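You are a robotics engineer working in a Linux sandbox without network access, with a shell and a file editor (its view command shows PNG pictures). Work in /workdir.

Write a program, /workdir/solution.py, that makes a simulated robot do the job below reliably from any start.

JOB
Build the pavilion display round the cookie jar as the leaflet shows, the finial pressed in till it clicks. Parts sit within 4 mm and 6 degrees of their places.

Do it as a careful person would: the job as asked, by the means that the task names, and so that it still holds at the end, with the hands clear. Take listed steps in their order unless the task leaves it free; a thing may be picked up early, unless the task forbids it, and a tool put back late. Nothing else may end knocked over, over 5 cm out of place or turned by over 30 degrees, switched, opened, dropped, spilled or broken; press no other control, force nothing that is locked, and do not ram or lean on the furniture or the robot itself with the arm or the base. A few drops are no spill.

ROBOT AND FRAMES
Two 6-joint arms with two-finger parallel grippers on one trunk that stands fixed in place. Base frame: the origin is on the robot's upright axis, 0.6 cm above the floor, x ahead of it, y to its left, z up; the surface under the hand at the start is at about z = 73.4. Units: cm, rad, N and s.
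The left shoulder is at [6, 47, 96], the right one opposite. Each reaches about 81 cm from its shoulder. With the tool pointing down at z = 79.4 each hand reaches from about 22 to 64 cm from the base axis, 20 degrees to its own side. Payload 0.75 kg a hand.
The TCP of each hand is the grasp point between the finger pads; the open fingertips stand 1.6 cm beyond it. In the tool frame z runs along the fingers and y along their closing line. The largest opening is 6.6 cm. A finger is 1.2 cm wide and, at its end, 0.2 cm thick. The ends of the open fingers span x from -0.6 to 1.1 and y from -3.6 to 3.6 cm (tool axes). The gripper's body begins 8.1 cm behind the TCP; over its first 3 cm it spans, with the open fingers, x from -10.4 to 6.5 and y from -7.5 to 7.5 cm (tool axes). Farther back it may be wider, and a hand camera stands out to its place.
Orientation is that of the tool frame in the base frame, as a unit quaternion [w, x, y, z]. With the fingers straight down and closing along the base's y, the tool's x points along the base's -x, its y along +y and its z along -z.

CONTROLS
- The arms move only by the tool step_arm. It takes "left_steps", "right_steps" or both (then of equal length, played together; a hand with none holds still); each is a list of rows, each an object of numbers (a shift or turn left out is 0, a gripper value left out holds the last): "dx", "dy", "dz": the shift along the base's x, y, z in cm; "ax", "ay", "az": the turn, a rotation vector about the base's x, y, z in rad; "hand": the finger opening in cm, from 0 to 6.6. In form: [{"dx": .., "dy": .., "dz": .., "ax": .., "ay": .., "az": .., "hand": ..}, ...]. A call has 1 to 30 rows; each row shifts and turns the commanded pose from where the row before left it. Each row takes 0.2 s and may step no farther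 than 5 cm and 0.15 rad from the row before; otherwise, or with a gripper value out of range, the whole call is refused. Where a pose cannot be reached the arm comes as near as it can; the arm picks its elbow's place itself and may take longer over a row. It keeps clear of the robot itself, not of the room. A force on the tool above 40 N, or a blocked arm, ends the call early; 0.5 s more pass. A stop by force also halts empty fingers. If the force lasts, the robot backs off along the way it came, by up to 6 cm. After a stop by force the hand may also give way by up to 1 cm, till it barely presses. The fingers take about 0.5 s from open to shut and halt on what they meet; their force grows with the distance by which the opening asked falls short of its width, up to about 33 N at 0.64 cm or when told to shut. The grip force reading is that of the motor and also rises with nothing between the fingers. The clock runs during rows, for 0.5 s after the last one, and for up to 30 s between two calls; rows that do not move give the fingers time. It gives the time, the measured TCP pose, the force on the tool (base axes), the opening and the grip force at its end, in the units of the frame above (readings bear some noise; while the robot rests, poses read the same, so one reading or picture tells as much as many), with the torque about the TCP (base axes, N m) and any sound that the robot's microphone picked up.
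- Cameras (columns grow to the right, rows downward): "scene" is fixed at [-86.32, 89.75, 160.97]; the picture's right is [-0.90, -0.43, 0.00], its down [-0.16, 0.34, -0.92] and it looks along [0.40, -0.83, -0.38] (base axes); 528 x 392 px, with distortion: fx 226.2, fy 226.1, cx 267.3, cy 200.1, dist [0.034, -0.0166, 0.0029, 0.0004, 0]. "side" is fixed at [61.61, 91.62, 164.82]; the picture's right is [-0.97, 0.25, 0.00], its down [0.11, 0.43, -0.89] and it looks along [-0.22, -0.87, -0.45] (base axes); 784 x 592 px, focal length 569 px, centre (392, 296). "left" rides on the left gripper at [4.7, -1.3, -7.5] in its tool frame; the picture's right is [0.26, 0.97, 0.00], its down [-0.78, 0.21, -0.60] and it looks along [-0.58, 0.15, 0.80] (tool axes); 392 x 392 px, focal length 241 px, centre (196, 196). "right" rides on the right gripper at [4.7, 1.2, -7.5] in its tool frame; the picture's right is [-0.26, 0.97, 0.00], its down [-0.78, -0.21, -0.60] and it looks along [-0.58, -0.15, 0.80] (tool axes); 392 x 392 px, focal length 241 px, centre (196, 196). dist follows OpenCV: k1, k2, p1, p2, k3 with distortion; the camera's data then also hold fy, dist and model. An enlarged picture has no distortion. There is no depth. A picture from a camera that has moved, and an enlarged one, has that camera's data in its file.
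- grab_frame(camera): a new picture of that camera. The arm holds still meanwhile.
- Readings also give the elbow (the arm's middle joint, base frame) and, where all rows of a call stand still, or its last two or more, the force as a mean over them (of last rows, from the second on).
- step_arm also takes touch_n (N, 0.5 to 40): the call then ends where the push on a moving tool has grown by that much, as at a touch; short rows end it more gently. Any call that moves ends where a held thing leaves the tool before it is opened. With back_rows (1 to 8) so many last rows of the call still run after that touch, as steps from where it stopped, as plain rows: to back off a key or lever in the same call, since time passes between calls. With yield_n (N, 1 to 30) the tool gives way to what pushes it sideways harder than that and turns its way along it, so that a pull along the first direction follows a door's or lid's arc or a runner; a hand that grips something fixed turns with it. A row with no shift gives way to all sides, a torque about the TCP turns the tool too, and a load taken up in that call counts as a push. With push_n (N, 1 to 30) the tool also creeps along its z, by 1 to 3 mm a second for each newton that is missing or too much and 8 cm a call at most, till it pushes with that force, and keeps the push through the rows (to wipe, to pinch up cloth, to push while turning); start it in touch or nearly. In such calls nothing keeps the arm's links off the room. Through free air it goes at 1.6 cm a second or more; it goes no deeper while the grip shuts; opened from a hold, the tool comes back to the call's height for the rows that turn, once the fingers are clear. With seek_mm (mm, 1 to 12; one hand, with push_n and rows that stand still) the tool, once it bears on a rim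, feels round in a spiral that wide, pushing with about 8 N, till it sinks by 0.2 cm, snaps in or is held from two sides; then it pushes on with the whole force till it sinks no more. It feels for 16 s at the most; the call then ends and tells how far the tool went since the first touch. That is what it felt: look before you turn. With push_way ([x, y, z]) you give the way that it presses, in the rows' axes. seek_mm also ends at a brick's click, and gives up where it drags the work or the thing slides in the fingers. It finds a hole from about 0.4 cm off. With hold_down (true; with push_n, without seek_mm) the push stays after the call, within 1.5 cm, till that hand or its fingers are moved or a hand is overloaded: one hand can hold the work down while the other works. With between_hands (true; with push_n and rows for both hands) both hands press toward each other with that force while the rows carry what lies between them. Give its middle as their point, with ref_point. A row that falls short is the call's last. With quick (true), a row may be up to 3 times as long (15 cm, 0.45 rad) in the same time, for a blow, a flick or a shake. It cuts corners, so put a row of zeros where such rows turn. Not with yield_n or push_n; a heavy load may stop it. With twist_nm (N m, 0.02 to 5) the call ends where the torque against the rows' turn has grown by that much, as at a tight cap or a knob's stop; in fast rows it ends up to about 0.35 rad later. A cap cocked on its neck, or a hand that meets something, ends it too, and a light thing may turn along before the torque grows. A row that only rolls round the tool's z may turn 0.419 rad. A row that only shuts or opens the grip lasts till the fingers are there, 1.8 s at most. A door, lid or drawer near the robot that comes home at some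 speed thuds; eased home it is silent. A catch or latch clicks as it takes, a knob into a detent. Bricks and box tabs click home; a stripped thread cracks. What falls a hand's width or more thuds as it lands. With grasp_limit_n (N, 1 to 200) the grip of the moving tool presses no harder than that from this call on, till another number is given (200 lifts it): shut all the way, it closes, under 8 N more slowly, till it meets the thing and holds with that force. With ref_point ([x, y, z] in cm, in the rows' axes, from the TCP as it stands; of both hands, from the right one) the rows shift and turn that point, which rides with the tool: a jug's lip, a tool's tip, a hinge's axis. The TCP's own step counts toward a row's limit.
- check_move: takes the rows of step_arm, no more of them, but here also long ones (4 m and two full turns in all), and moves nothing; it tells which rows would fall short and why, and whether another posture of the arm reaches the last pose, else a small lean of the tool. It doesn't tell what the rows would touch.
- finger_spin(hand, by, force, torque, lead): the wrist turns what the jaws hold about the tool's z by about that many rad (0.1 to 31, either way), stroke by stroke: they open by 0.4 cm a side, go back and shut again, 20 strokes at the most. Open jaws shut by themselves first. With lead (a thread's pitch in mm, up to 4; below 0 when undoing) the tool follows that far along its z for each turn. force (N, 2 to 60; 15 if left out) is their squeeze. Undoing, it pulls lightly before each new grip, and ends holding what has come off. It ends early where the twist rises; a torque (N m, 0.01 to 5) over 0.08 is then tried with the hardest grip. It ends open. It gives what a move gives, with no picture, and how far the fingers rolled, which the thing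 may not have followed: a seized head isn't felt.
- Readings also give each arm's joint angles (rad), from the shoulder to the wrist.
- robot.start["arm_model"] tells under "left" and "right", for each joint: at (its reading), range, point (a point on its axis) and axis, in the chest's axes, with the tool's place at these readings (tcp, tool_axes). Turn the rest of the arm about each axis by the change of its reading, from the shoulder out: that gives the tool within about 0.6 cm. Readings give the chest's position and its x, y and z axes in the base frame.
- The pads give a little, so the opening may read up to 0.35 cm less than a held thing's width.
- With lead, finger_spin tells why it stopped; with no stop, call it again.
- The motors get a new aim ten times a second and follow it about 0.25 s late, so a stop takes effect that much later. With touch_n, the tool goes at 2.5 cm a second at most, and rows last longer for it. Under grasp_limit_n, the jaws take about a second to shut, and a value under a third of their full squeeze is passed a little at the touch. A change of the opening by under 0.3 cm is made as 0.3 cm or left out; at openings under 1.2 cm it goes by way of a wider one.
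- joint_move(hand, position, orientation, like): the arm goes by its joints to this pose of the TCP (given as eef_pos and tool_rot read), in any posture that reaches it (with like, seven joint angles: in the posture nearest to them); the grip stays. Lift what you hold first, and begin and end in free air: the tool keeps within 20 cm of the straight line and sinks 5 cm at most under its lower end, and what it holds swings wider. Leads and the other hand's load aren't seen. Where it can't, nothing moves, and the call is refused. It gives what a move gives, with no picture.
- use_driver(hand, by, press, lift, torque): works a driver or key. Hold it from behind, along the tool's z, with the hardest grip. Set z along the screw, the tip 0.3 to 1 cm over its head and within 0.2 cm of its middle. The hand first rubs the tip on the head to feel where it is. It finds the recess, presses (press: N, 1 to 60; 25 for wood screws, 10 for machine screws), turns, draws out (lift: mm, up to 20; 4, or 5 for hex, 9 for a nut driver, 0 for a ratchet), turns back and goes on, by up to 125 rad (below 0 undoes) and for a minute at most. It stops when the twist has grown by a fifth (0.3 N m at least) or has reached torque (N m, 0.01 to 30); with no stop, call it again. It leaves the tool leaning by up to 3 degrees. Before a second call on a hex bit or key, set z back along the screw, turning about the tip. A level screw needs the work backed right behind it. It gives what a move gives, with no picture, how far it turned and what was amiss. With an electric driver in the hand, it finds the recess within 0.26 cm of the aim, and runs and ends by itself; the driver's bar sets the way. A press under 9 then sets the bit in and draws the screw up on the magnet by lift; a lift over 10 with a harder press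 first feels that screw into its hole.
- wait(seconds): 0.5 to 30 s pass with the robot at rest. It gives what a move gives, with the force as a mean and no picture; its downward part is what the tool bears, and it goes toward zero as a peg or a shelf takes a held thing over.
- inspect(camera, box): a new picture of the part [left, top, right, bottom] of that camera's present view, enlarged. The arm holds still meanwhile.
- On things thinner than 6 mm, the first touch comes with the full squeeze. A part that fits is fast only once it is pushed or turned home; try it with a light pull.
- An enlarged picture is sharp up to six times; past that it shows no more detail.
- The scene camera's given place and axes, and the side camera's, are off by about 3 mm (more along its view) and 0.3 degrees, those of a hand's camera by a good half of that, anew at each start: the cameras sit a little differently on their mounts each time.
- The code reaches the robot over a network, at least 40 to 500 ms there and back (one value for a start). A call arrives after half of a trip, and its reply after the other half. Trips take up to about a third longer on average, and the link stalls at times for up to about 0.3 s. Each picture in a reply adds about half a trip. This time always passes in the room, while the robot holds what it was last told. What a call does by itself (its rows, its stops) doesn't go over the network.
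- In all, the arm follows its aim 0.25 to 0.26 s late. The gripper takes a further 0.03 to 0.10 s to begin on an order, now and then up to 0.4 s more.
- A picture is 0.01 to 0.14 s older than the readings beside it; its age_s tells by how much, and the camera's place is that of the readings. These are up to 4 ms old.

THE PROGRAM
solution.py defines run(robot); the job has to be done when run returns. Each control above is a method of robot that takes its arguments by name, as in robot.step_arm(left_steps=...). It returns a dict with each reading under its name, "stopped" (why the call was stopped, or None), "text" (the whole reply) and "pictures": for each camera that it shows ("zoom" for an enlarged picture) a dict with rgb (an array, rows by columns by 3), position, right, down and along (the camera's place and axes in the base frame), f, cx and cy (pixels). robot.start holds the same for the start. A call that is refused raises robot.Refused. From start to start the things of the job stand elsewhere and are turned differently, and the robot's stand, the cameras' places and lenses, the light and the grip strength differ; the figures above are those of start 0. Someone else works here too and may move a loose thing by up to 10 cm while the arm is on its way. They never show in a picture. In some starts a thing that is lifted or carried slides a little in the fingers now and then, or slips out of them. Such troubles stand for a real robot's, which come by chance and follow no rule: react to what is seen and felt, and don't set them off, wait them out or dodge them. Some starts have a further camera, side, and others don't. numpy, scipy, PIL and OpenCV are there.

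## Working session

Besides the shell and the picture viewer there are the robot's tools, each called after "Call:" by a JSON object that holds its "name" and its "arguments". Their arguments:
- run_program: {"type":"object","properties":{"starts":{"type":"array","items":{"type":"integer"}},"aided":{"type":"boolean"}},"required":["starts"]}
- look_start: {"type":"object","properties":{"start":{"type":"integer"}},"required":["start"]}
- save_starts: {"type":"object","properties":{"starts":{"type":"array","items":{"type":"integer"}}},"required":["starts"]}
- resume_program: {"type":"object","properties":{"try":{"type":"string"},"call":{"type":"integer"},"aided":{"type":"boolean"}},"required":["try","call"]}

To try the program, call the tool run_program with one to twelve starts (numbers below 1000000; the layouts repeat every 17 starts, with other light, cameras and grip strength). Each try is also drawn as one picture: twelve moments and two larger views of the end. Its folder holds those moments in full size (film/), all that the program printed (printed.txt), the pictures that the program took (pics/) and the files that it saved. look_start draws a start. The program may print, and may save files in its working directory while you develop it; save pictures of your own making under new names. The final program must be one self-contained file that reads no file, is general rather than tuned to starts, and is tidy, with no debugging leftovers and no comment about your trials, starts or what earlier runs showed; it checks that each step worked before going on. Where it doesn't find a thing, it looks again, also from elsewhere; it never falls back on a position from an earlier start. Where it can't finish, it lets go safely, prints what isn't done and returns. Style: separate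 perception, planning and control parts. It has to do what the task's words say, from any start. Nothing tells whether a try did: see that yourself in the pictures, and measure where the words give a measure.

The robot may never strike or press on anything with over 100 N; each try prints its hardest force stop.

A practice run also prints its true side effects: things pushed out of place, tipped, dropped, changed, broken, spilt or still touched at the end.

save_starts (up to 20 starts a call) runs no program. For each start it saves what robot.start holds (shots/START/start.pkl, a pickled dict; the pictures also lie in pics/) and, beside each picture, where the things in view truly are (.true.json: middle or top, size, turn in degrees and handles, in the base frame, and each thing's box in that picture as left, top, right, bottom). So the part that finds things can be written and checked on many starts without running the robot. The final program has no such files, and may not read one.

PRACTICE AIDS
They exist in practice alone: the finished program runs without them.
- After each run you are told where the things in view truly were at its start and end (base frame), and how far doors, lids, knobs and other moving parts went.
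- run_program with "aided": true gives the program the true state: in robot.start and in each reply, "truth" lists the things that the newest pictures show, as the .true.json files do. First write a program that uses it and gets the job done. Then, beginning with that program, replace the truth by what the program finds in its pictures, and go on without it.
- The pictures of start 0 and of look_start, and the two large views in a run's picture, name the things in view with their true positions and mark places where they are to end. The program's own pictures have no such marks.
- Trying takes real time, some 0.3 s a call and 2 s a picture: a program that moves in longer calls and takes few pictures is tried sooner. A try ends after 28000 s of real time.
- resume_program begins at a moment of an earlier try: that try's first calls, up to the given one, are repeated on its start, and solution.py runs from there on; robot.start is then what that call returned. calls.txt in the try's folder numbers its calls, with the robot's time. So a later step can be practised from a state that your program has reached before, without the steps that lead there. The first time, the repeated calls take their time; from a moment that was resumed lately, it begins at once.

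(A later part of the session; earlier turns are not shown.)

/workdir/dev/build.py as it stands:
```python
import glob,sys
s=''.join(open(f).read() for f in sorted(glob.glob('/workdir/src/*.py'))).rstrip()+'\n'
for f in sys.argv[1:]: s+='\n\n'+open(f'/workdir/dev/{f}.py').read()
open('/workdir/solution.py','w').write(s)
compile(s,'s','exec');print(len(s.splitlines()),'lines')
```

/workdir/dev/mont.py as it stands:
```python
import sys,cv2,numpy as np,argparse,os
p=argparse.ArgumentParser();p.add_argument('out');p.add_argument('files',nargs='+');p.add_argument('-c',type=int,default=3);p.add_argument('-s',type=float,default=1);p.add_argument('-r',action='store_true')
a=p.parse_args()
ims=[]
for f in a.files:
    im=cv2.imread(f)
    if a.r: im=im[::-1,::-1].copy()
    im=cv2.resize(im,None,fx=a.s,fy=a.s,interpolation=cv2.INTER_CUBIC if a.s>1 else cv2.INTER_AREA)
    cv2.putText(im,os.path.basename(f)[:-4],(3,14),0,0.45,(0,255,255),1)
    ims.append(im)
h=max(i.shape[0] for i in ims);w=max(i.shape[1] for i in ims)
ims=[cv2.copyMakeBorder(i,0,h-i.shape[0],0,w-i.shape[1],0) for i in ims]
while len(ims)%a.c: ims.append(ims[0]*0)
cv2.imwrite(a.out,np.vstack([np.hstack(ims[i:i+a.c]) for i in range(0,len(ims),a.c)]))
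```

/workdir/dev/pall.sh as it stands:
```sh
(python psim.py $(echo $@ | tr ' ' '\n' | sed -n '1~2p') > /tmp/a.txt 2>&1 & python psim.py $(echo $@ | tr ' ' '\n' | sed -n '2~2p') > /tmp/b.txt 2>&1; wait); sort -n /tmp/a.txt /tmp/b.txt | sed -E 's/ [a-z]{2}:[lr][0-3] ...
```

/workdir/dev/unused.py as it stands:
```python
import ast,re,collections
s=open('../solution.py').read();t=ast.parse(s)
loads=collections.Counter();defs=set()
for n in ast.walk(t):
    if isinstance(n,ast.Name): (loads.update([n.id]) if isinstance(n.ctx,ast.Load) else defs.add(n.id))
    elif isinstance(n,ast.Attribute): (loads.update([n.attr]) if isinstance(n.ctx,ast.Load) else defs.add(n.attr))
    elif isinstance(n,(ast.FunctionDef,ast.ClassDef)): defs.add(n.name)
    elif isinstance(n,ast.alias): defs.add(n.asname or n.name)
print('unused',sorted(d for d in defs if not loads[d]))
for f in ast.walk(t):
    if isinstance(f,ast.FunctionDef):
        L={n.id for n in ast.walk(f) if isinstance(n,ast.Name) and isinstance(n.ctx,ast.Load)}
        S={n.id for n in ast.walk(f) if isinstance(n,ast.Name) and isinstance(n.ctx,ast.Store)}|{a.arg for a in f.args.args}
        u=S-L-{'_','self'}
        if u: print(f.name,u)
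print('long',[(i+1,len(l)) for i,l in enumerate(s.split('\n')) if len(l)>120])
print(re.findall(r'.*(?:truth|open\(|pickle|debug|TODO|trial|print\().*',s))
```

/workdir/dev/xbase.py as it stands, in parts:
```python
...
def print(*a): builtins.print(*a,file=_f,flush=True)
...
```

```bash
cd /workdir/dev; SRC=/workdir/old/src_027 python sv2.py 027_start1025 027_start553098; sh pall.sh 0 1 2 3 4 5 6 7 8
```

```text
027_start1025 -0.04 1 0.10 0.0 0.18 8
027_start553098 -0.04 1 nan nan 0.32 9 !leafle
0 ok 43s . DRAW-sh:r[-6. -5.] . . lo:r6(0.6)* . sh:r6(0.2)* . fi:l7(0.3>0.3)* fi:r3(0.8>0.8) PRESS:r0(0.15)
1 ok 41s . DRAW-lo:r[-7. -3.] DRAW-lo:l[-6.  5.] . . lo:r8(0.3)* . sh:l7(0.2)* . fi:r2(0.6>1.0) PRESS:r0(0.15)
2 ok 54s st:r0(0.0)* lo:r2(0.5)* DRAW-pl:r[-14.  -6.] . DRAW-sh:l[-6.  5.] . . lo:l4(0.1)* . sh:l5(0.5)* . fi:r4(0.0>1.6) PRESS:r2(1.05)
3 ok 33s . DRAW-sh:r[-7. -3.] . po:l4(0.9) lo:r4(0.7) lo:l5(0.5)* . sh:l4(0.6) sh:r5(0.7) . fi:r2(0.6>1.0) PRESS:r2(1.05)
4 ok 134s . DRAW-lo:r[-6. -5.] . . lo:l4(0.3)* . sh:r4(0.6) . fi:r6(0.5>0.5)* fi:r2(0.6>1.0) PRESS:r0(0.00)
5 ok 89s . DRAW-lo:r[-8.  1.] DRAW-sh:l[-8.  2.] . po:r5(0.9) lo:r4(0.4) lo:l5(0.1)* . sh:l6(0.3)* . sh:l8(0.6)* . fi:r7(0.5>0.5)* fi:r2(0.6>1.0) PRESS:r0(0.15)
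6 ok 59s . . lo:l16(0.5)* lo:r10(0.6)* . . fi:l2(0.6>1.0) PRESS:r2(1.05)
7 ok 46s . DRAW-sh:l[-7.  3.] . . lo:l4(0.0)* . sh:l10(0.2)* sh:l4(0.9) . fi:l3(0.6>1.0) PRESS:r2(1.05)
8 ok 42s . DRAW-sh:l[-6.  5.] . po:r5(1.1) po:l6(0.9) lo:l4(0.0)* . lo:l5(0.8) sh:l4(0.8) sh:l3(0.0)* . fi:l8(0.6>0.6)* fi:r3(0.3>1.3) PRESS:r2(1.05)
```

```bash
cd /workdir/dev; sh pall.sh 9 10 11 12 13 14 15 16 | cut -c1-150; python build.py; python unused.py; awk 'length>120' ../solution.py | wc -l; python build.py log s1; python -c "
import secrets;print([secrets.randbelow(1000000) for _ in range(10)])"
```

```text
9 ok 35s . . lo:l6(0.1)* . lo:l5(0.0)* . sh:l5(0.1)* . sh:l10(0.8)* . fi:l6(0.0>0.0)* fi:r2(0.6>1.0) PRESS:r2(1.05)
10 ok 38s . DRAW-sh:r[-8. -3.] . . lo:r4(0.4) . sh:l9(0.6)* . fi:l6(0.1>0.1)* fi:r2(0.6>1.0) PRESS:r0(0.00)
11 ok 52s . sh:r6(0.3)* . . sh:r8(0.5)* . fi:l6(0.3>0.3)* fi:r2(0.6>1.0) PRESS:r0(0.00)
12 ok 116s . DRAW-sh:r[-3. -8.] sh:r4(0.5)* . po:l4(0.9) . lo:l7(0.1)* . sh:l4(0.8) . fi:r7(0.6>0.6)* fi:r2(0.6>1.0) PRESS:r0(0.15)
13 ok 29s . . lo:r5(0.8) sh:l3(0.0)* . sh:r5(0.8) . fi:r4(0.3>1.3) PRESS:r0(0.00)
14 ok 38s co:r0(0.1)* DRAW-pl:r[-4. -6.] . DRAW-sh:l[-7.  4.] . lo:l5(0.0)* . sh:l4(0.1)* . wi:r4(0.6) . fi:r3(0.6>1.0) PRESS:r2(1.05)
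15 ok 38s . . lo:l4(0.1)* . lo:l4(0.3)* . sh:l4(0.3)* . sh:r6(0.8) . fi:r4(0.6>1.0) PRESS:r0(0.00)
16 ok 45s . sh:r7(0.6)* . po:r5(0.9) lo:l4(0.0)* . lo:l5(0.5)* . . fi:l9(0.3>0.3)* fi:l3(0.6>1.0) PRESS:r2(1.05)
2420 lines
unused ['_']
long []
['                print(f"The {load.kind.name} has slipped out of the fingers.")', '                print(f"Trying again, because {setback}.")', '        print("The pavilion is built, and the finial has clicked in.")', '        print(f"Stopped, because {setback}. Not done: {\', \'.join([*builder.undone(), \'the click\'])}.")']
0
2547 lines
[303634, 445394, 88394, 501575, 198125, 582828, 983449, 181213, 846727, 937009]
```

Call:
{"name": "run_program", "arguments": {"starts": [517687,876066,303634,445394,88394,501575,198125,582828,983449,181213,846727,937009]}}

```text
start 517687: the program ran to its end; ended at 1207 s after 863 calls; force stops 0; side effects: none; picture: runs/030_start517687/film.png
truly, at the start (base frame, cm): pavilion plinth middle [50.3, -6.2, 76.3], turned -91.0 degrees; post middle [39.0, 28.4, 83.4], turned -95.0 degrees; post middle [38.7, 24.0, 83.4], turned -95.0 degrees; post middle [38.3, 19.5, 83.4], turned -95.0 degrees; post middle [37.9, 15.0, 83.4], turned -95.0 degrees; cookie jar middle [50.5, -24.2, 77.7], turned 38.0 degrees; long beam middle [36.4, -8.9, 75.7], turned 83.0 degrees; long beam middle [60.3, 11.8, 75.7], turned -29.0 degrees; short beam middle [67.9, -11.4, 75.7], turned -65.0 degrees; short beam middle [59.4, 26.5, 75.7], turned -108.0 degrees; wide roof middle [55.8, -50.2, 77.6], turned -47.0 degrees; steep roof middle [35.0, -39.2, 79.4], turned -115.0 degrees; finial middle [31.4, -11.5, 75.7], turned -71.0 degrees; post holder middle [38.3, 19.5, 76.1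], turned -95.0 degrees
truly, at the end (base frame, cm): pavilion plinth middle [50.3, -6.2, 76.3], turned -92.0 degrees; post middle [56.2, -13.4, 83.8], turned -169.0 degrees; cookie jar middle [51.6, -6.2, 79.7], turned 79.0 degrees; long beam middle [46.5, -6.0, 88.5], turned -92.0 degrees; short beam middle [51.3, -13.1, 90.1], turned 178.0 degrees; wide roof middle [51.5, -6.3, 93.6], turned 88.0 degrees; steep roof middle [51.6, -6.3, 99.0], turned 88.0 degrees; finial middle [51.6, -6.3, 104.8], turned -108.0 degrees
The pavilion is built, and the finial has clicked in.

start 876066: the program ran to its end; ended at 1216 s after 852 calls; force stops 0; side effects: none; picture: runs/030_start876066/film.png
truly, at the start (base frame, cm): pavilion plinth middle [45.4, -19.9, 76.2], turned 77.0 degrees; post middle [40.2, 23.6, 83.3], turned -100.0 degrees; post middle [39.4, 19.2, 83.3], turned -100.0 degrees; post middle [38.6, 14.7, 83.3], turned -100.0 degrees; post middle [37.8, 10.3, 83.3], turned -100.0 degrees; cookie jar middle [59.6, -27.5, 77.6], turned -161.0 degrees; long beam middle [51.4, 14.9, 75.6], turned 92.0 degrees; long beam middle [70.5, -12.8, 75.6], turned 60.0 degrees; short beam middle [58.9, 4.3, 75.6], turned 98.0 degrees; short beam middle [66.1, 20.0, 75.6], turned 73.0 degrees; wide roof middle [46.3, -45.5, 77.5], turned 83.0 degrees; steep roof middle [28.6, -48.0, 79.3], turned 179.0 degrees; finial middle [30.1, -15.9, 75.6], turned 137.0 degrees; post holder middle [38.6, 14.7, 76.0], turned -100.0 degrees
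truly, at the end (base frame, cm): pavilion plinth middle [45.4, -19.9, 76.2], turned 77.0 degrees; post middle [41.0, -11.6, 83.7], turned -73.0 degrees; post middle [37.9, -25.3, 83.7], turned 136.0 degrees; post middle [47.6, -27.5, 83.7], turned 168.0 degrees; post middle [50.8, -13.9, 83.7], turned -165.0 degrees; cookie jar middle [44.4, -19.6, 79.6], turned -143.0 degrees; long beam middle [49.3, -20.7, 88.4], turned 77.0 degrees; long beam middle [39.5, -18.5, 88.4], turned 77.0 degrees; short beam middle [42.8, -26.5, 90.0], turned -13.0 degrees; short beam middle [45.9, -12.8, 90.0], turned -13.0 degrees; wide roof middle [44.3, -19.6, 93.5], turned 77.0 degrees; steep roof middle [44.2, -19.6, 98.9], turned -103.0 degrees; finial middle [44.2, -19.6, 104.7], turned -112.0 degrees
Trying again, because the finial is not where it was.
The pavilion is built, and the finial has clicked in.

start 303634: the program ran to its end; ended at 1109 s after 847 calls; force stops 0; side effects: none; picture: runs/030_start303634/film.png
truly, at the start (base frame, cm): pavilion plinth middle [54.1, -0.3, 74.7], turned -102.0 degrees; post middle [28.6, 29.5, 81.9], turned -76.0 degrees; post middle [29.7, 25.1, 81.9], turned -76.0 degrees; post middle [30.8, 20.7, 81.9], turned -76.0 degrees; post middle [31.9, 16.4, 81.9], turned -76.0 degrees; cookie jar middle [55.9, -19.1, 76.2], turned 123.0 degrees; long beam middle [37.0, -0.5, 74.1], turned 103.0 degrees; long beam middle [47.8, 33.4, 74.1], turned 114.0 degrees; short beam middle [46.0, 20.6, 74.1], turned 102.0 degrees; short beam middle [71.3, 21.7, 74.1], turned -120.0 degrees; wide roof middle [67.4, -33.5, 76.0], turned -78.0 degrees; steep roof middle [45.1, -32.4, 77.9], turned -19.0 degrees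; finial middle [35.1, -15.9, 74.1], turned -26.0 degrees; post holder middle [30.8, 20.7, 74.5], turned -76.0 degrees
truly, at the end (base frame, cm): pavilion plinth middle [51.7, 1.4, 74.7], turned -101.0 degrees; post middle [59.2, 7.1, 82.3], turned -10.0 degrees; post middle [46.6, -4.6, 82.3], turned -11.0 degrees; post middle [49.4, 9.1, 82.3], turned -73.0 degrees; post middle [56.5, -6.6, 82.3], turned -100.0 degrees; cookie jar middle [52.9, 1.3, 78.2], turned 104.0 degrees; long beam middle [57.9, 0.3, 86.9], turned 79.0 degrees; long beam middle [48.0, 2.2, 86.9], turned -101.0 degrees; short beam middle [51.6, -5.5, 88.5], turned 169.0 degrees; short beam middle [54.3, 8.1, 88.5], turned 169.0 degrees; wide roof middle [53.0, 1.2, 92.0], turned -101.0 degrees; steep roof middle [53.0, 1.3, 97.5], turned 79.0 degrees; finial middle [53.0, 1.3, 103.2], turned -101.0 degrees; post holder middle [30.7, 20.8, 74.5], turned -76.0 degrees
The pavilion is built, and the finial has clicked in.

start 445394: the program ran to its end; ended at 1133 s after 738 calls; force stops 0; side effects: none; picture: runs/030_start445394/film.png
truly, at the start (base frame, cm): pavilion plinth middle [41.4, -17.7, 76.1], turned 179.0 degrees; post middle [32.1, 15.0, 83.3], turned -92.0 degrees; post middle [32.0, 10.5, 83.3], turned -92.0 degrees; post middle [31.8, 6.0, 83.3], turned -92.0 degrees; post middle [31.7, 1.5, 83.3], turned -92.0 degrees; cookie jar middle [30.6, -33.5, 77.6], turned -53.0 degrees; long beam middle [68.4, -21.4, 75.5], turned 22.0 degrees; long beam middle [46.0, 18.3, 75.5], turned -92.0 degrees; short beam middle [27.4, -15.5, 75.5], turned 83.0 degrees; short beam middle [60.6, -3.2, 75.5], turned 141.0 degrees; wide roof middle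 [49.6, -54.8, 77.4], turned 96.0 degrees; steep roof middle [26.9, -58.0, 79.3], turned -135.0 degrees; finial middle [55.0, 22.9, 75.5], turned -159.0 degrees; post holder middle [31.8, 6.0, 75.9], turned -92.0 degrees
truly, at the end (base frame, cm): pavilion plinth middle [41.4, -17.7, 76.1], turned 179.0 degrees; post middle [34.3, -23.8, 83.7], turned -77.0 degrees; post middle [34.5, -13.8, 83.7], turned -77.0 degrees; post middle [48.3, -24.1, 83.7], turned -120.0 degrees; post middle [48.5, -14.1, 83.7], turned -105.0 degrees; cookie jar middle [41.3, -19.0, 79.6], turned -41.0 degrees; long beam middle [41.6, -14.0, 88.3], turned -1.0 degrees; long beam middle [41.4, -23.9, 88.3], turned 179.0 degrees; short beam middle [48.4, -19.1, 89.9], turned 89.0 degrees; short beam middle [34.4, -18.8, 89.9], turned 89.0 degrees; wide roof middle [41.4, -18.9, 93.4], turned 179.0 degrees; steep roof middle [41.3, -19.0, 98.8], turned 179.0 degrees; finial middle [41.3, -19.0, 104.6], turned -118.0 degrees
The pavilion is built, and the finial has clicked in.

start 88394: the program ran to its end; ended at 953 s after 700 calls; force stops 0; side effects: none; picture: runs/030_start88394/film.png
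truly, at the start (base frame, cm): pavilion plinth middle [40.9, -27.7, 75.7], turned 179.0 degrees; post middle [31.7, 5.0, 82.9], turned -92.0 degrees; post middle [31.5, 0.5, 82.9], turned -92.0 degrees; post middle [31.4, -4.0, 82.9], turned -92.0 degrees; post middle [31.2, -8.5, 82.9], turned -92.0 degrees; cookie jar middle [30.2, -43.4, 77.2], turned -53.0 degrees; long beam middle [68.0, -31.4, 75.1], turned 22.0 degrees; long beam middle [45.5, 8.3, 75.1], turned -92.0 degrees; short beam middle [60.1, -13.2, 75.1], turned 141.0 degrees; wide roof middle [49.1, -64.8, 77.0], turned 96.0 degrees; steep roof middle [26.4, -67.9, 78.9], turned -135.0 degrees; finial middle [54.6, 12.9, 75.1], turned -159.0 degrees; post holder middle [31.4, -4.0, 75.5], turned -92.0 degrees
truly, at the end (base frame, cm): pavilion plinth middle [41.0, -27.7, 75.7], turned 179.0 degrees; post middle [33.9, -33.8, 83.3], turned -120.0 degrees; post middle [34.1, -23.8, 83.3], turned -104.0 degrees; post middle [48.1, -24.0, 83.3], turned -136.0 degrees; post middle [47.9, -34.1, 83.3], turned -135.0 degrees; cookie jar middle [41.0, -28.9, 79.2], turned -38.0 degrees; long beam middle [41.1, -23.9, 87.9], turned -1.0 degrees; wide roof middle [41.0, -29.0, 93.0], turned 179.0 degrees; steep roof middle [41.0, -29.0, 98.5], turned -1.0 degrees; finial middle [41.0, -29.0, 104.2], turned -118.0 degrees
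The pavilion is built, and the finial has clicked in.

start 501575: the program ran to its end; ended at 1289 s after 817 calls; force stops 0; side effects: none; picture: runs/030_start501575/film.png
truly, at the start (base frame, cm): pavilion plinth middle [47.1, -12.7, 74.7], turned -178.0 degrees; post middle [28.3, 19.2, 81.8], turned -68.0 degrees; post middle [30.0, 15.0, 81.8], turned -68.0 degrees; post middle [31.6, 10.9, 81.8], turned -68.0 degrees; post middle [33.3, 6.7, 81.8], turned -68.0 degrees; cookie jar middle [38.9, -55.5, 76.1], turned 88.0 degrees; long beam middle [39.9, 16.2, 74.1], turned 93.0 degrees; long beam middle [46.6, 12.6, 74.1], turned -81.0 degrees; short beam middle [63.7, -0.1, 74.1], turned 65.0 degrees; short beam middle [66.1, 15.9, 74.1], turned 38.0 degrees; wide roof middle [56.0, -56.9, 76.0], turned 105.0 degrees; steep roof middle [45.3, -36.1, 77.8], turned 162.0 degrees; finial middle [42.4, 22.9, 74.1], turned -55.0 degrees; post holder middle [31.6, 10.9, 74.5], turned -68.0 degrees
truly, at the end (base frame, cm): pavilion plinth middle [47.1, -12.7, 74.7], turned -178.0 degrees; post middle [39.9, -9.2, 82.2], turned -12.0 degrees; post middle [40.3, -19.2, 82.2], turned -149.0 degrees; post middle [54.4, -18.6, 82.2], turned -96.0 degrees; post middle [53.9, -8.6, 82.2], turned -104.0 degrees; cookie jar middle [47.2, -13.9, 78.1], turned 143.0 degrees; long beam middle [47.4, -18.9, 86.9], turned 2.0 degrees; long beam middle [47.0, -8.9, 86.9], turned -178.0 degrees; short beam middle [54.2, -13.7, 88.5], turned 92.0 degrees; short beam middle [40.2, -14.2, 88.5], turned -88.0 degrees; wide roof middle [47.1, -14.0, 92.0], turned -178.0 degrees; steep roof middle [47.1, -14.0, 97.4], turned -178.0 degrees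; finial middle [47.2, -14.0, 103.2], turned -51.0 degrees
The pavilion is built, and the finial has clicked in.

start 198125: the program ran to its end; ended at 1448 s after 878 calls; force stops 0; side effects: none; picture: runs/030_start198125/film.png
truly, at the start (base frame, cm): pavilion plinth middle [46.1, -2.8, 76.1], turned -178.0 degrees; post middle [27.3, 29.2, 83.2], turned -68.0 degrees; post middle [29.0, 25.0, 83.2], turned -68.0 degrees; post middle [30.6, 20.8, 83.2], turned -68.0 degrees; post middle [32.3, 16.6, 83.2], turned -68.0 degrees; cookie jar middle [37.9, -45.5, 77.5], turned 88.0 degrees; long beam middle [38.9, 26.2, 75.5], turned 93.0 degrees; long beam middle [45.6, 22.5, 75.5], turned -81.0 degrees; short beam middle [62.7, 9.9, 75.5], turned 65.0 degrees; short beam middle [65.1, 25.9, 75.5], turned 38.0 degrees; wide roof middle [55.0, -46.9, 77.4], turned 105.0 degrees; steep roof middle [44.3, -26.1, 79.2], turned 162.0 degrees; finial middle [41.4, 32.8, 75.5], turned -55.0 degrees; post holder middle [30.6, 20.8, 75.9], turned -68.0 degrees
truly, at the end (base frame, cm): pavilion plinth middle [46.1, -2.8, 76.1], turned -178.0 degrees; post middle [52.9, 1.3, 83.6], turned 3.0 degrees; post middle [39.0, 0.7, 83.6], turned -89.0 degrees; post middle [39.4, -9.2, 83.6], turned -25.0 degrees; post middle [53.4, -8.7, 83.6], turned -72.0 degrees; cookie jar middle [46.2, -3.9, 79.5], turned -149.0 degrees; long beam middle [46.0, 1.0, 88.3], turned 3.0 degrees; long beam middle [46.4, -8.9, 88.3], turned -178.0 degrees; short beam middle [53.2, -3.6, 89.9], turned 92.0 degrees; short beam middle [39.2, -4.2, 89.9], turned -88.0 degrees; wide roof middle [46.2, -4.0, 93.4], turned -178.0 degrees; steep roof middle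 [46.2, -4.0, 98.8], turned 2.0 degrees; finial middle [46.2, -4.0, 104.6], turned -38.0 degrees; post holder middle [30.5, 20.9, 75.9], turned -68.0 degrees
The steep roof has slipped out of the fingers.
Trying again, because the right arm stopped short.
Trying again, because no steep roof can be found.
The pavilion is built, and the finial has clicked in.

start 582828: the program ran to its end; ended at 81 s after 51 calls; force stops 0; side effects: none; picture: runs/030_start582828/film.png
truly, at the start (base frame, cm): pavilion plinth middle [52.3, -35.3, 75.5], turned 176.0 degrees; post middle [30.6, 12.1, 82.6], turned -89.0 degrees; post middle [30.7, 7.6, 82.6], turned -89.0 degrees; post middle [30.8, 3.1, 82.6], turned -89.0 degrees; post middle [30.8, -1.4, 82.6], turned -89.0 degrees; cookie jar middle [35.8, -34.7, 76.9], turned -91.0 degrees; long beam middle [48.8, -13.9, 74.9], turned -125.0 degrees; long beam middle [54.8, 4.7, 74.9], turned 68.0 degrees; short beam middle [28.7, -22.1, 74.9], turned -103.0 degrees; short beam middle [66.9, -15.3, 74.9], turned 127.0 degrees; wide roof middle [49.2, -63.9, 76.8], turned 111.0 degrees; steep roof middle [28.1, -51.2, 78.6], turned -152.0 degrees; finial middle [52.7, 8.0, 74.9], turned -125.0 degrees; post holder middle [30.8, 3.1, 75.3], turned -89.0 degrees
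truly, at the end (base frame, cm): pavilion plinth middle [52.3, -35.3, 75.5], turned 176.0 degrees; post middle [30.6, 12.1, 82.6], turned -89.0 degrees; post middle [30.7, 7.6, 82.6], turned -89.0 degrees; post middle [30.8, 3.1, 82.6], turned -89.0 degrees; post middle [30.8, -1.4, 82.6], turned -89.0 degrees; cookie jar middle [34.5, -28.1, 76.9], turned -93.0 degrees; long beam middle [48.8, -13.9, 74.9], turned -125.0 degrees; long beam middle [54.8, 4.7, 74.9], turned 68.0 degrees; short beam middle [28.7, -22.1, 74.9], turned -103.0 degrees; short beam middle [66.9, -15.3, 74.9], turned 127.0 degrees; wide roof middle [49.2, -63.9, 76.8], turned 111.0 degrees; steep roof middle [28.1, -51.2, 78.6], turned -152.0 degrees; post holder middle [30.8, 3.1, 75.3], turned -89.0 degrees
crash

start 983449: the program ran to its end; ended at 1049 s after 871 calls; force stops 0; side effects: none; picture: runs/030_start983449/film.png
truly, at the start (base frame, cm): pavilion plinth middle [44.0, -13.3, 75.8], turned 4.0 degrees; post middle [33.2, 25.9, 83.0], turned -82.0 degrees; post middle [33.9, 21.4, 83.0], turned -82.0 degrees; post middle [34.5, 17.0, 83.0], turned -82.0 degrees; post middle [35.2, 12.5, 83.0], turned -82.0 degrees; cookie jar middle [61.6, -14.0, 77.3], turned -99.0 degrees; long beam middle [59.2, 13.1, 75.2], turned 166.0 degrees; long beam middle [44.9, 30.9, 75.2], turned 135.0 degrees; short beam middle [56.2, 29.2, 75.2], turned -57.0 degrees; short beam middle [54.5, 3.9, 75.2], turned 23.0 degrees; wide roof middle [60.1, -40.9, 77.1], turned 108.0 degrees; steep roof middle [40.7, -39.4, 79.0], turned -103.0 degrees; finial middle [38.6, 16.5, 75.2], turned -87.0 degrees; post holder middle [34.5, 17.0, 75.6], turned -82.0 degrees
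truly, at the end (base frame, cm): pavilion plinth middle [44.0, -13.3, 75.8], turned 4.0 degrees; post middle [36.6, -7.6, 83.4], turned -43.0 degrees; post middle [37.3, -17.6, 83.4], turned 2.0 degrees; post middle [51.2, -16.6, 83.4], turned -58.0 degrees; post middle [50.6, -6.6, 83.4], turned -70.0 degrees; cookie jar middle [44.0, -12.0, 79.3], turned -122.0 degrees; long beam middle [44.3, -17.1, 88.0], turned -176.0 degrees; long beam middle [43.7, -7.1, 88.0], turned 4.0 degrees; short beam middle [37.0, -12.6, 89.6], turned -86.0 degrees; short beam middle [51.0, -11.7, 89.6], turned 94.0 degrees; wide roof middle [43.9, -12.0, 93.1], turned -176.0 degrees; steep roof middle [41.9, -31.0, 79.0], turned -105.0 degrees
Trying again, because the cookie jar is not where it was.
crash

start 181213: the program ran to its end; ended at 172 s after 89 calls; force stops 0; side effects: none; picture: runs/030_start181213/film.png
truly, at the start (base frame, cm): pavilion plinth middle [39.1, -27.3, 76.0], turned -164.0 degrees; post middle [32.2, 13.7, 83.1], turned -80.0 degrees; post middle [32.9, 9.2, 83.1], turned -80.0 degrees; post middle [33.6, 4.8, 83.1], turned -80.0 degrees; post middle [34.4, 0.4, 83.1], turned -80.0 degrees; cookie jar middle [61.5, -29.3, 77.4], turned -35.0 degrees; long beam middle [36.5, -11.5, 75.4], turned -10.0 degrees; long beam middle [51.0, 5.8, 75.4], turned -106.0 degrees; short beam middle [58.5, 3.2, 75.4], turned 93.0 degrees; short beam middle [63.4, -13.2, 75.4], turned 110.0 degrees; wide roof middle [50.0, -56.8, 77.3], turned 71.0 degrees; steep roof middle [30.4, -51.7, 79.1], turned 24.0 degrees; finial middle [43.4, 14.9, 75.4], turned 165.0 degrees; post holder middle [33.6, 4.8, 75.8], turned -80.0 degrees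; pavilion leaflet middle [78.0, -52.2, 87.8], turned -90.0 degrees
truly, at the end (base frame, cm): pavilion plinth middle [39.1, -27.3, 76.0], turned -164.0 degrees; post middle [32.2, 13.7, 83.1], turned -80.0 degrees; post middle [32.9, 9.2, 83.1], turned -80.0 degrees; post middle [33.6, 4.8, 83.1], turned -80.0 degrees; post middle [34.4, 0.4, 83.1], turned -80.0 degrees; cookie jar middle [39.4, -28.4, 79.4], turned -38.0 degrees; long beam middle [36.5, -11.5, 75.4], turned -10.0 degrees; long beam middle [51.0, 5.8, 75.4], turned -106.0 degrees; short beam middle [58.5, 3.2, 75.4], turned 93.0 degrees; short beam middle [67.3, -20.3, 75.4], turned 109.0 degrees; wide roof middle [50.0, -56.8, 77.3], turned 71.0 degrees; steep roof middle [30.4, -51.7, 79.1], turned 24.0 degrees; finial middle [43.4, 14.9, 75.4], turned 165.0 degrees; post holder middle [33.6, 4.8, 75.8], turned -80.0 degrees; pavilion leaflet middle [78.0, -52.2, 87.8], turned -90.0 degrees
crash

start 846727: the program ran to its end; ended at 1426 s after 867 calls; force stops 0; side effects: none; picture: runs/030_start846727/film.png
truly, at the start (base frame, cm): pavilion plinth middle [51.6, -10.4, 74.7], turned 83.0 degrees; post middle [30.3, 31.1, 81.8], turned -85.0 degrees; post middle [30.7, 26.6, 81.8], turned -85.0 degrees; post middle [31.0, 22.1, 81.8], turned -85.0 degrees; post middle [31.4, 17.6, 81.8], turned -85.0 degrees; cookie jar middle [36.0, -24.7, 76.1], turned 65.0 degrees; long beam middle [49.1, 5.1, 74.1], turned -175.0 degrees; long beam middle [45.0, 17.9, 74.1], turned -104.0 degrees; short beam middle [40.9, 37.0, 74.1], turned 44.0 degrees; short beam middle [68.1, 17.4, 74.1], turned 27.0 degrees; wide roof middle [54.6, -37.9, 76.0], turned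 -74.0 degrees; steep roof middle [37.8, -36.1, 77.8], turned 98.0 degrees; finial middle [61.8, 9.7, 74.1], turned 160.0 degrees; post holder middle [31.0, 22.1, 74.5], turned -85.0 degrees
truly, at the end (base frame, cm): pavilion plinth middle [51.6, -10.3, 74.7], turned 83.0 degrees; post middle [46.3, -2.6, 82.2], turned -41.0 degrees; post middle [44.5, -16.5, 82.2], turned 41.0 degrees; post middle [54.5, -17.8, 82.2], turned -69.0 degrees; post middle [56.3, -3.9, 82.2], turned -98.0 degrees; cookie jar middle [50.5, -10.1, 78.1], turned 10.0 degrees; long beam middle [55.3, -10.8, 86.8], turned -97.0 degrees; long beam middle [45.4, -9.5, 86.8], turned -97.0 degrees; short beam middle [49.5, -17.1, 88.4], turned 173.0 degrees; short beam middle [51.3, -3.2, 88.4], turned -7.0 degrees; wide roof middle [50.3, -10.2, 91.9], turned 83.0 degrees; steep roof middle [50.3, -10.3, 97.4], turned -97.0 degrees; finial middle [50.3, -10.3, 103.1], turned -92.0 degrees; post holder middle [31.0, 22.1, 74.5], turned -85.0 degrees
The pavilion is built, and the finial has clicked in.

start 937009: the program ran to its end; ended at 83 s after 50 calls; force stops 0; side effects: none; picture: runs/030_start937009/film.png
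truly, at the start (base frame, cm): pavilion plinth middle [50.3, -6.2, 76.3], turned -91.0 degrees; post middle [39.0, 28.4, 83.4], turned -95.0 degrees; post middle [38.7, 24.0, 83.4], turned -95.0 degrees; post middle [38.3, 19.5, 83.4], turned -95.0 degrees; post middle [37.9, 15.0, 83.4], turned -95.0 degrees; cookie jar middle [50.5, -24.2, 77.7], turned 38.0 degrees; long beam middle [36.4, -8.9, 75.7], turned 83.0 degrees; long beam middle [60.3, 11.8, 75.7], turned -29.0 degrees; short beam middle [67.9, -11.4, 75.7], turned -65.0 degrees; short beam middle [59.4, 26.5, 75.7], turned -108.0 degrees; wide roof middle [55.8, -50.2, 77.6], turned -47.0 degrees; steep roof middle [35.0, -39.2, 79.4], turned -115.0 degrees; finial middle [31.4, -11.5, 75.7], turned -71.0 degrees; post holder middle [38.3, 19.5, 76.1], turned -95.0 degrees
truly, at the end (base frame, cm): pavilion plinth middle [50.3, -6.2, 76.3], turned -91.0 degrees; post middle [39.0, 28.4, 83.4], turned -95.0 degrees; post middle [38.7, 24.0, 83.4], turned -95.0 degrees; post middle [38.3, 19.5, 83.4], turned -95.0 degrees; post middle [37.9, 15.0, 83.4], turned -95.0 degrees; cookie jar middle [42.0, -26.9, 77.7], turned 38.0 degrees; long beam middle [36.4, -8.9, 75.7], turned 83.0 degrees; long beam middle [60.3, 11.8, 75.7], turned -29.0 degrees; short beam middle [67.9, -11.4, 75.7], turned -65.0 degrees; short beam middle [59.4, 26.5, 75.7], turned -108.0 degrees; wide roof middle [55.8, -50.2, 77.6], turned -47.0 degrees; steep roof middle [35.0, -39.2, 79.4], turned -115.0 degrees; pavilion leaflet middle [84.2, -44.7, 88.2], turned -91.0 degrees
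crash
```

```bash
cd /workdir/runs; for s in 582828 983449 181213 937009; do echo == $s; tail -22 030_start$s/out.txt | cut -c1-200; done; cat ../dev/s1.py
```

```text
== 582828
  File "solution.py", line 2467, in f
    r=o(s,*a,**k)
  File "solution.py", line 2157, in take
    self.approach(move)
    ~~~~~~~~~~~~~^^^^^^
  File "solution.py", line 2147, in approach
    self.confirm(hand, part)
    ~~~~~~~~~~~~^^^^^^^^^^^^
  File "solution.py", line 2082, in confirm
    seen = self.vision.review(self.vision.shoot(hand), part)
  File "solution.py", line 2467, in f
    r=o(s,*a,**k)
  File "solution.py", line 1240, in review
    there = self.track(part, picture, self.PROPPED)
  File "solution.py", line 2466, in f
    b=before(s,*a,**k) if before else None
      ~~~~~~^^^^^^^^^^
TypeError: <lambda>() takes 3 positional arguments but 4 were given

[51] BELIEF [('plinth', [52.52, -36.38, 75.31]), ('leafle', [77.19, -57.17, 87.11]), ('wide', [49.55, -63.84, 76.58]), ('steep', [28.32, -51.22, 78.46]), ('holder', [30.9, 3.33, 75.1]), ('post0', [30.
[51]   see #51r plinth=93w/0.18 short1=88w jar!4w
[51] END t=80 real=80 cpu=14
== 983449
  File "solution.py", line 2467, in f
    r=o(s,*a,**k)
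  File "solution.py", line 2157, in take
    self.approach(move)
    ~~~~~~~~~~~~~^^^^^^
  File "solution.py", line 2147, in approach
    self.confirm(hand, part)
    ~~~~~~~~~~~~^^^^^^^^^^^^
  File "solution.py", line 2082, in confirm
    seen = self.vision.review(self.vision.shoot(hand), part)
  File "solution.py", line 2467, in f
    r=o(s,*a,**k)
  File "solution.py", line 1240, in review
    there = self.track(part, picture, self.PROPPED)
  File "solution.py", line 2466, in f
    b=before(s,*a,**k) if before else None
      ~~~~~~^^^^^^^^^^
TypeError: <lambda>() takes 3 positional arguments but 4 were given

[871] BELIEF [('plinth', [43.44, -11.98, 75.81]), ('leafle', [86.08, -28.85, 87.63]), ('wide', [43.44, -12.0, 93.09]), ('steep', [40.33, -39.26, 78.96]), ('holder', [34.0, 17.03, 75.64]), ('post0', [3
[871]   see #871r plinth=91w/0.15 wide=95 steep!17w
[871] END t=1048 real=1233 cpu=101
== 181213
  File "solution.py", line 2400, in perform
    (self.handler.carry if isinstance(action, Move) else self.handler.draw)(action)
    ~~~~~~~~~~~~~~~~~~~~~~~~~~~~~~~~~~~~~~~~~~~~~~~~~~~~~~~~~~~~~~~~~~~~~~~^^^^^^^^
  File "solution.py", line 2467, in f
    r=o(s,*a,**k)
  File "solution.py", line 2285, in draw
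    self.confirm(hand, part)
    ~~~~~~~~~~~~^^^^^^^^^^^^
  File "solution.py", line 2082, in confirm
    seen = self.vision.review(self.vision.shoot(hand), part)
  File "solution.py", line 2467, in f
    r=o(s,*a,**k)
  File "solution.py", line 1240, in review
    there = self.track(part, picture, self.PROPPED)
  File "solution.py", line 2466, in f
    b=before(s,*a,**k) if before else None
      ~~~~~~^^^^^^^^^^
TypeError: <lambda>() takes 3 positional arguments but 4 were given

[89] BELIEF [('plinth', [39.73, -28.37, 75.97]), ('leafle', [78.74, -52.1, 87.78]), ('wide', [50.47, -56.72, 77.27]), ('steep', [30.91, -51.65, 79.12]), ('holder', [33.63, 4.92, 75.77]), ('post0', [32
[89]   see #89r short0!30w
[89] END t=171 real=139 cpu=19
== 937009
  File "solution.py", line 2467, in f
    r=o(s,*a,**k)
  File "solution.py", line 2157, in take
    self.approach(move)
    ~~~~~~~~~~~~~^^^^^^
  File "solution.py", line 2147, in approach
    self.confirm(hand, part)
    ~~~~~~~~~~~~^^^^^^^^^^^^
  File "solution.py", line 2082, in confirm
    seen = self.vision.review(self.vision.shoot(hand), part)
  File "solution.py", line 2467, in f
    r=o(s,*a,**k)
  File "solution.py", line 1240, in review
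    there = self.track(part, picture, self.PROPPED)
  File "solution.py", line 2466, in f
    b=before(s,*a,**k) if before else None
      ~~~~~~^^^^^^^^^^
TypeError: <lambda>() takes 3 positional arguments but 4 were given

[50] BELIEF [('plinth', [51.17, -6.72, 76.32]), ('leafle', [84.02, -45.26, 88.12]), ('wide', [55.4, -50.74, 77.6]), ('steep', [34.63, -39.65, 79.47]), ('holder', [37.92, 19.06, 76.13]), ('post0', [38.
[50]   see #50r plinth=100 leafle=100w wide=83 short0=96w jar!1w
[50] END t=82 real=78 cpu=12
D.maxset=16
```

```bash
cd /workdir; grep -n "lambda" dev/log.py | cut -c1-260; grep -n "slipped" runs/030_start198125/out.txt; n=$(grep -n "slipped" runs/030_start198125/out.txt | head -1 | cut -d: -f1); grep -n "steep" runs/030_start198125/out.txt | grep -v " see " | cut -c1-160 | tail -20
```

```text
54:wrap(Fit,'__init__',after=lambda s,*a:D.fits.append(s))
58:    t=min(c,key=lambda t:norm(t['centre']-p.middle));e=p.middle-t['centre']
63:        f=max(F,key=lambda f:f.support);D.pics.get(pic.n,(0,[]))[1].append(f);d=twist_to(b,inverse(pic.hand.camera.world)@p.world)
66:wrap(Vision,'track',lambda s,p,pic:(D.fits.clear(),inverse(pic.hand.camera.world)@p.world)[1],_tr)
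70:        f=max([f for f in F if f.scan.picture is F[-1].scan.picture],key=lambda f:f.merit);D.pics.get(f.scan.picture.n,(0,[]))[1].append(f)
72:wrap(Vision,'spot',lambda *a:D.fits.clear(),_sp)
83:wrap(Handler,'take',_mv('PICK'),lambda s,r,b,m:L('  held',m.hand.opening));wrap(Handler,'seat',_mv('SET'));wrap(Handler,'lay_down',_mv('LAY'));wrap(Handler,'abandon',_mv('ABANDON'))
84:wrap(Arm,'anchor',lambda s:L('  anchor',s.hand.name,np.degrees(s.command-s.hand.readings)))
85:wrap(Handler,'insert',after=lambda s,r,b,m,w,a:r or L('  RETRY',nm(m.part)))
86:wrap(World,'lose',lambda s,p:(_fl(),L('  LOSE',nm(p))))
87:wrap(Handler,'measure',after=lambda s,r,b,m,w:L('  misfit',*misfit(s.world,m),'inhand',twist_to(pose(),m.part.local@m.grasp)))
90:wrap(Handler,'let_go',lambda s,m,w:L('  letgo',*misfit(s.world,m)),_lg)
91:wrap(Handler,'draw',lambda s,k:L('DRAW',nm(k.part),k.hand.name,k.part.middle,k.shift,f'lean {lean(k.part.world@k.tools[0]):.2f}'))
92:wrap(Handler,'search',lambda s,p,*a:L('SEARCH',nm(p),p.hint))
93:wrap(Handler,'survey',after=lambda s,*a:L('SURVEYED',f'{s.world.level:.2f}',[np.degrees(h.offsets).round(1) for h in s.world.hands],'lost',[nm(p) for p in s.world.parts if not p.known]))
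94:wrap(Arm,'glide',lambda s,*a,**k:D.n,lambda s,r,b,T,*a,**k:L('    glide',f'{r:.2f}',D.n-b,(s.hand.tool.world-T)[:3,3],s.force))
95:wrap(Arm,'settle',lambda s,*a:D.n,lambda s,r,b,T,P,*a:D.n>b and L('    settle',r,D.n-b,(apply(s.hand.tool.world,P)-apply(T,P))[0]))
96:wrap(Arm,'press',lambda s,d:setattr(D,'press',(s,s.hand.tool.world,[])),lambda s,r,b,d:(L('  press',r,s.hand.opening,*D.press[2]),setattr(D,'press',None)))
109:wrap(Builder,'__init__',after=lambda s,*a:(setattr(D,'B',s),D.state and restore(s,D.state)))
113:    if D.state: tap.start={**D.start,**{k:v for k,v in robot.start.items() if k!='pictures'}};Builder.take_stock=lambda s:True
327:[673] PICK steep right cost 1.7 lean 0.60>0.60 open 3.7 at [ 44.12 -26.49  79.13] to plinth [ 0.   0.  19.6] t=1078 real=1193 cpu=77
335:[686] SET steep right cost 1.7 lean 0.60>0.60 open 3.7 at [ 44.14 -26.59  80.28] to plinth [ 0.   0.  19.6] t=1103 real=1206 cpu=78
340:[690]   LOSE steep
341:[690] SEARCH steep [ 45.23 -25.76 100.61]
344:[697]   LOSE steep
363:[747] SETBACK no steep roof can be found
364:[747] SEARCH steep [ 39.94 -18.67  79.09]
368:[757] PICK steep right cost 2.7 lean 0.75>0.75 open 3.7 at [ 39.75 -18.3   78.99] to plinth [-0.   0.  19.6] t=1258 real=1306 cpu=97
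375:[772] SET steep right cost 2.7 lean 0.76>0.75 open 3.7 at [ 39.88 -17.95  80.54] to plinth [-0.   0.  19.6] t=1284 real=1346 cpu=98
424:[878] BELIEF [('plinth', [46.33, -4.62, 75.94]), ('leafle', [79.32, -28.59, 87.77]), ('wide', [46.24, -4.63, 93.25]), ('steep', [46.2, -4.67, 98.66]), ('hol
```

```bash
cd /workdir; sed -i "66s/lambda s,p,pic:/lambda s,p,pic,*a:/" dev/log.py; sed -n 56,67p dev/log.py | cut -c1-250; grep -n "review" dev/log.py | cut -c1-200; sed -n 327,378p runs/030_start198125/out.txt | cut -c1-260; sed -n 684,692p runs/030_start198125/calls.txt
```

```text
    c=[t for t in pic.truth if t['name'].replace('pavilion ','')==p.kind.name]
    if not c: return ''
    t=min(c,key=lambda t:norm(t['centre']-p.middle));e=p.middle-t['centre']
    return f"({e[0]:.1f},{e[1]:.1f},{e[2]:.1f})"
def _tr(s,r,b,p,pic):
    F=[f for f in D.fits if f.sought>=Fit.FEWEST]
    if F:
        f=max(F,key=lambda f:f.support);D.pics.get(pic.n,(0,[]))[1].append(f);d=twist_to(b,inverse(pic.hand.camera.world)@p.world)
        D.recs.append(f"{'' if D.last==pic.n else f'#{pic.n}{pic.hand.name[0]} '}{nm(p)}{'=' if r else '?' if r is None else '!'}{f.support*100:.0f}{'w'*(len(F)>1)}"+(f"/{norm(d[:3]):.2f}{tru(p,pic)}" if r and (norm(d[:3])>.15 or p.parent in[h.tool f
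D.last=0
wrap(Vision,'track',lambda s,p,pic,*a:(D.fits.clear(),inverse(pic.hand.camera.world)@p.world)[1],_tr)
def _sp(s,r,b,p,pic):
75:for _n in('review','watch'): wrap(Vision,_n,after=_fl)
[673] PICK steep right cost 1.7 lean 0.60>0.60 open 3.7 at [ 44.12 -26.49  79.13] to plinth [ 0.   0.  19.6] t=1078 real=1193 cpu=77
[677]   see #677r steep=95w
[678]     glide 0.12 1 [ 0.03 -0.11  0.1 ] [17.5  5.3 -3.1]
[679]   see #679r steep=95w
[682]     glide 0.01 3 [-0.05  0.18  0.09] [14.7  4.1 -4.2]
[683]     settle True 1 [-0.08  0.08 -0.05]
[684]   held 1.46
[686]     glide 0.17 2 [ 0.01 -0.14 -0.17] [-0.5  0.2 -7.8]
[686] SET steep right cost 1.7 lean 0.60>0.60 open 3.7 at [ 44.14 -26.59  80.28] to plinth [ 0.   0.  19.6] t=1103 real=1206 cpu=78
[687]   see #687r steep=97w/0.12
[688] !! step_arm stopped in row 8 (right hand): the held thing left the tool; the commanded pose is now the measured one ['heard: thud', 'stopped in row 8 (right hand): the held thing left the tool; the commanded pose is now the measured one']
[688] SETBACK the right arm stopped short
[689]   anchor right [ 0.    0.49  0.2  -0.1  -0.06 -0.12]
[690]   LOSE steep
[690] SEARCH steep [ 45.23 -25.76 100.61]
[694]   see #693r plinth=77w leafle=100w wide=97 long0?7 #693nospot:steep61/176
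[697]   see #696r leafle=100w
[697]   LOSE steep
[697]   see #696nospot:steep85/104
[700]   see #699r plinth=93w leafle=100w wide=98 #699nospot:steep61/176
[703]   see #702r plinth=80w leafle=100 #702nospot:steep63/167
[705]   see #705r plinth=100/0.19 leafle=95w #705nospot:steep44/30
[708]   see #707r plinth=93w/0.16 leafle=98w wide=100 post3=100 #707nospot:steep69/122
[710]   see #710r plinth=97w/0.16 leafle=100w #710nospot:steep45/54
[713]   see #712r plinth=99w leafle=100w wide=99 #712nospot:steep68/171
[715]   see #715r leafle=100w
[718]   see #717r plinth=87w leafle=97w wide=82 holder=88w finial=84w #717nospot:steep63/187
[720]   see #720r plinth=83w leafle=100w
[724]   see #724r leafle=100w
[727]   see #727l plinth=76w wide=100 holder=65w finial=77
[729]   see #729l plinth=84w wide=100 holder=100w finial=96w
[737]   see #737l plinth=71w/0.20 leafle=100w wide=92 holder=83w post1=100 long1?52 jar=85 finial=84w
[740]   see #740r leafle=100w
[743]   see #743l finial=81w/0.17
[745]   see #745l holder=88w/0.25 finial=87w
[747]   see #747l finial=91w/0.18
[747] SETBACK no steep roof can be found
[747] SEARCH steep [ 39.94 -18.67  79.09]
[751]   see #750r plinth=93w leafle=100w wide=96 holder=88 #750nospot:steep58/182
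[754]   see #753r plinth=91w/0.20 leafle=98w wide=100 #753nospot:steep62/174
[757]   see #756r plinth=90w/0.16 leafle=89w wide=93 holder=89 #756SPOT:steep74/184
[757] PICK steep right cost 2.7 lean 0.75>0.75 open 3.7 at [ 39.75 -18.3   78.99] to plinth [-0.   0.  19.6] t=1258 real=1306 cpu=97
[760]   see #760r plinth=94w/0.18 wide=92 steep=71w/0.18 holder?64w post0=100 post1=99 post2=94 post3=100 long0=96 short1=97
[763]     glide -0.03 3 [-0.06 -0.05 -0.08] [3.2 0.2 3.4]
[764]   see #764r plinth=91w wide=80 steep=74w/0.16 holder=81w/0.78 post0=96 post1=97 post2=94 post3=100 long0=100 short1=84 finial?58
[768]     glide -0.05 4 [ 0.06  0.06 -0.03] [-6.9 -3.4  2.9]
[769]   held 1.56
[772]     glide -0.13 3 [0.03 0.08 0.13] [ 4.   1.5 -7.1]
[772] SET steep right cost 2.7 lean 0.76>0.75 open 3.7 at [ 39.88 -17.95  80.54] to plinth [-0.   0.  19.6] t=1284 real=1346 cpu=98
[773]   see #773r steep=96w/0.22
[777]   see #777l plinth=87w leafle=88w wide=86 steep=96w/0.10 long1=100 jar=99
[778]     glide -0.51 1 [-0.08 -0.17  0.51] [13.1 18.   6.5]
684 1100.6 s step_arm
685 1102.1 s step_arm
686 1103.4 s step_arm
687 1103.7 s grab_frame
688 1107.0 s step_arm
689 1109.6 s step_arm
690 1110.7 s joint_move
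691 1112.9 s step_arm
692 1114.6 s step_arm
```

View /workdir/runs/030_start198125/film.png

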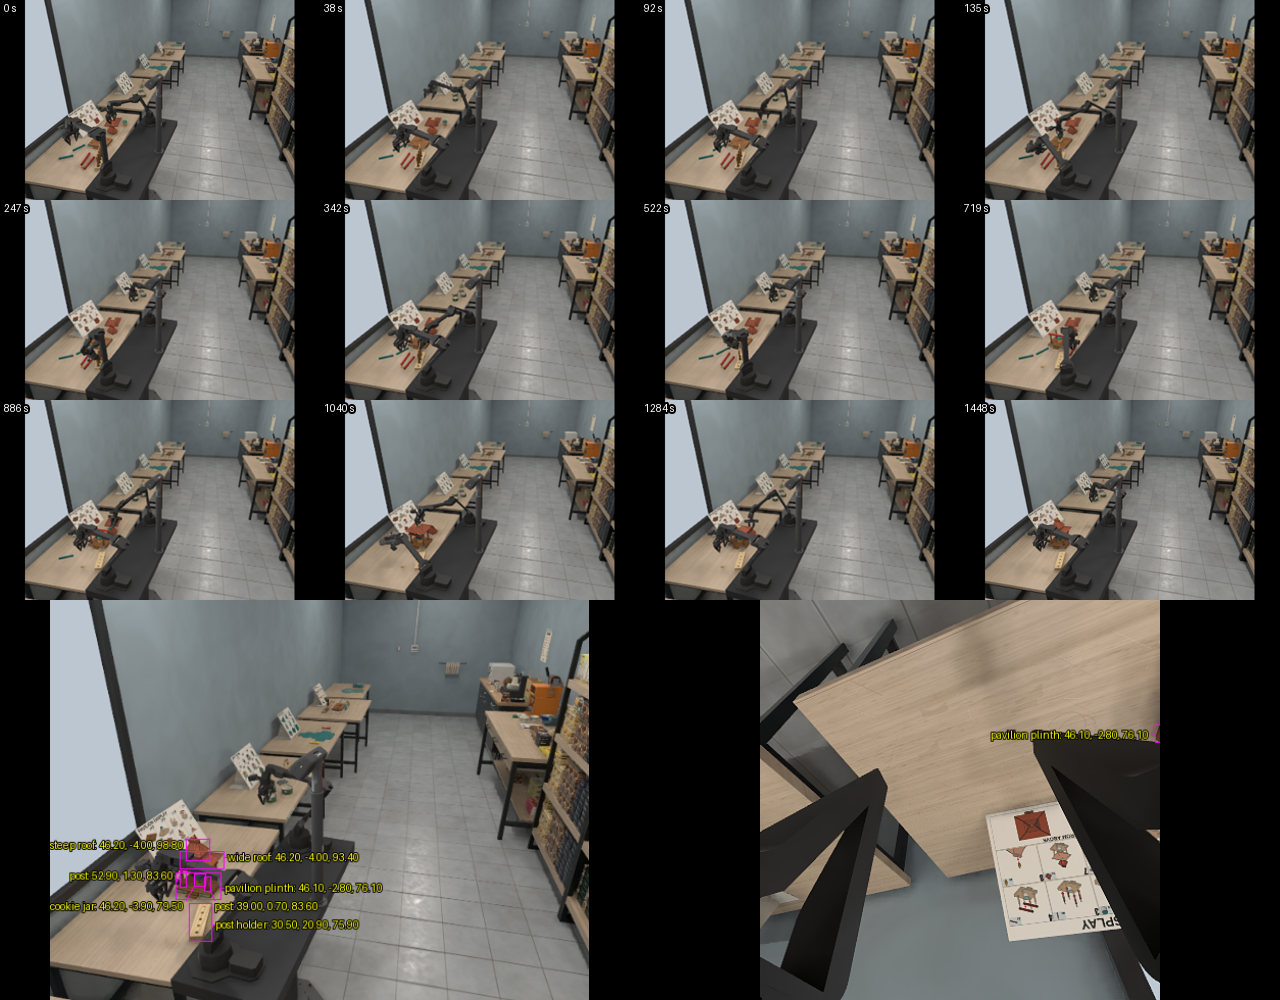

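```bash
cd /workdir; sed -i "s/^def _tr(s,r,b,p,pic):/def _tr(s,r,b,p,pic,*a):/" dev/log.py; grep -n "def _fl" dev/log.py; cd runs/030_start198125; ls | head; python ../../dev/mont.py /tmp/o.png pics/693_right.png pics/694_zoom.png pics/700_zoom.png pics/713_zoom.png pics/757_zoom.png pics/760_right.png -c 3 -s 1.2
```

```text
73:def _fl(*a,**k):
calls.txt
f0008.jpg
f0009.jpg
f0010.jpg
f0011.jpg
f0012.jpg
f0013.jpg
f0014.jpg
f0015.jpg
f0017.jpg[ WARN:0@0.017] global loadsave.cpp:275 findDecoder imread_('pics/693_right.png'): can't open/read file: check file path/integrity
Traceback (most recent call last):
  File "/workdir/runs/030_start198125/../../dev/mont.py", line 8, in <module>
    im=cv2.resize(im,None,fx=a.s,fy=a.s,interpolation=cv2.INTER_CUBIC if a.s>1 else cv2.INTER_AREA)
cv2.error: OpenCV(4.12.0) /io/opencv/modules/imgproc/src/resize.cpp:4208: error: (-215:Assertion failed) !ssize.empty() in function 'resize'
```

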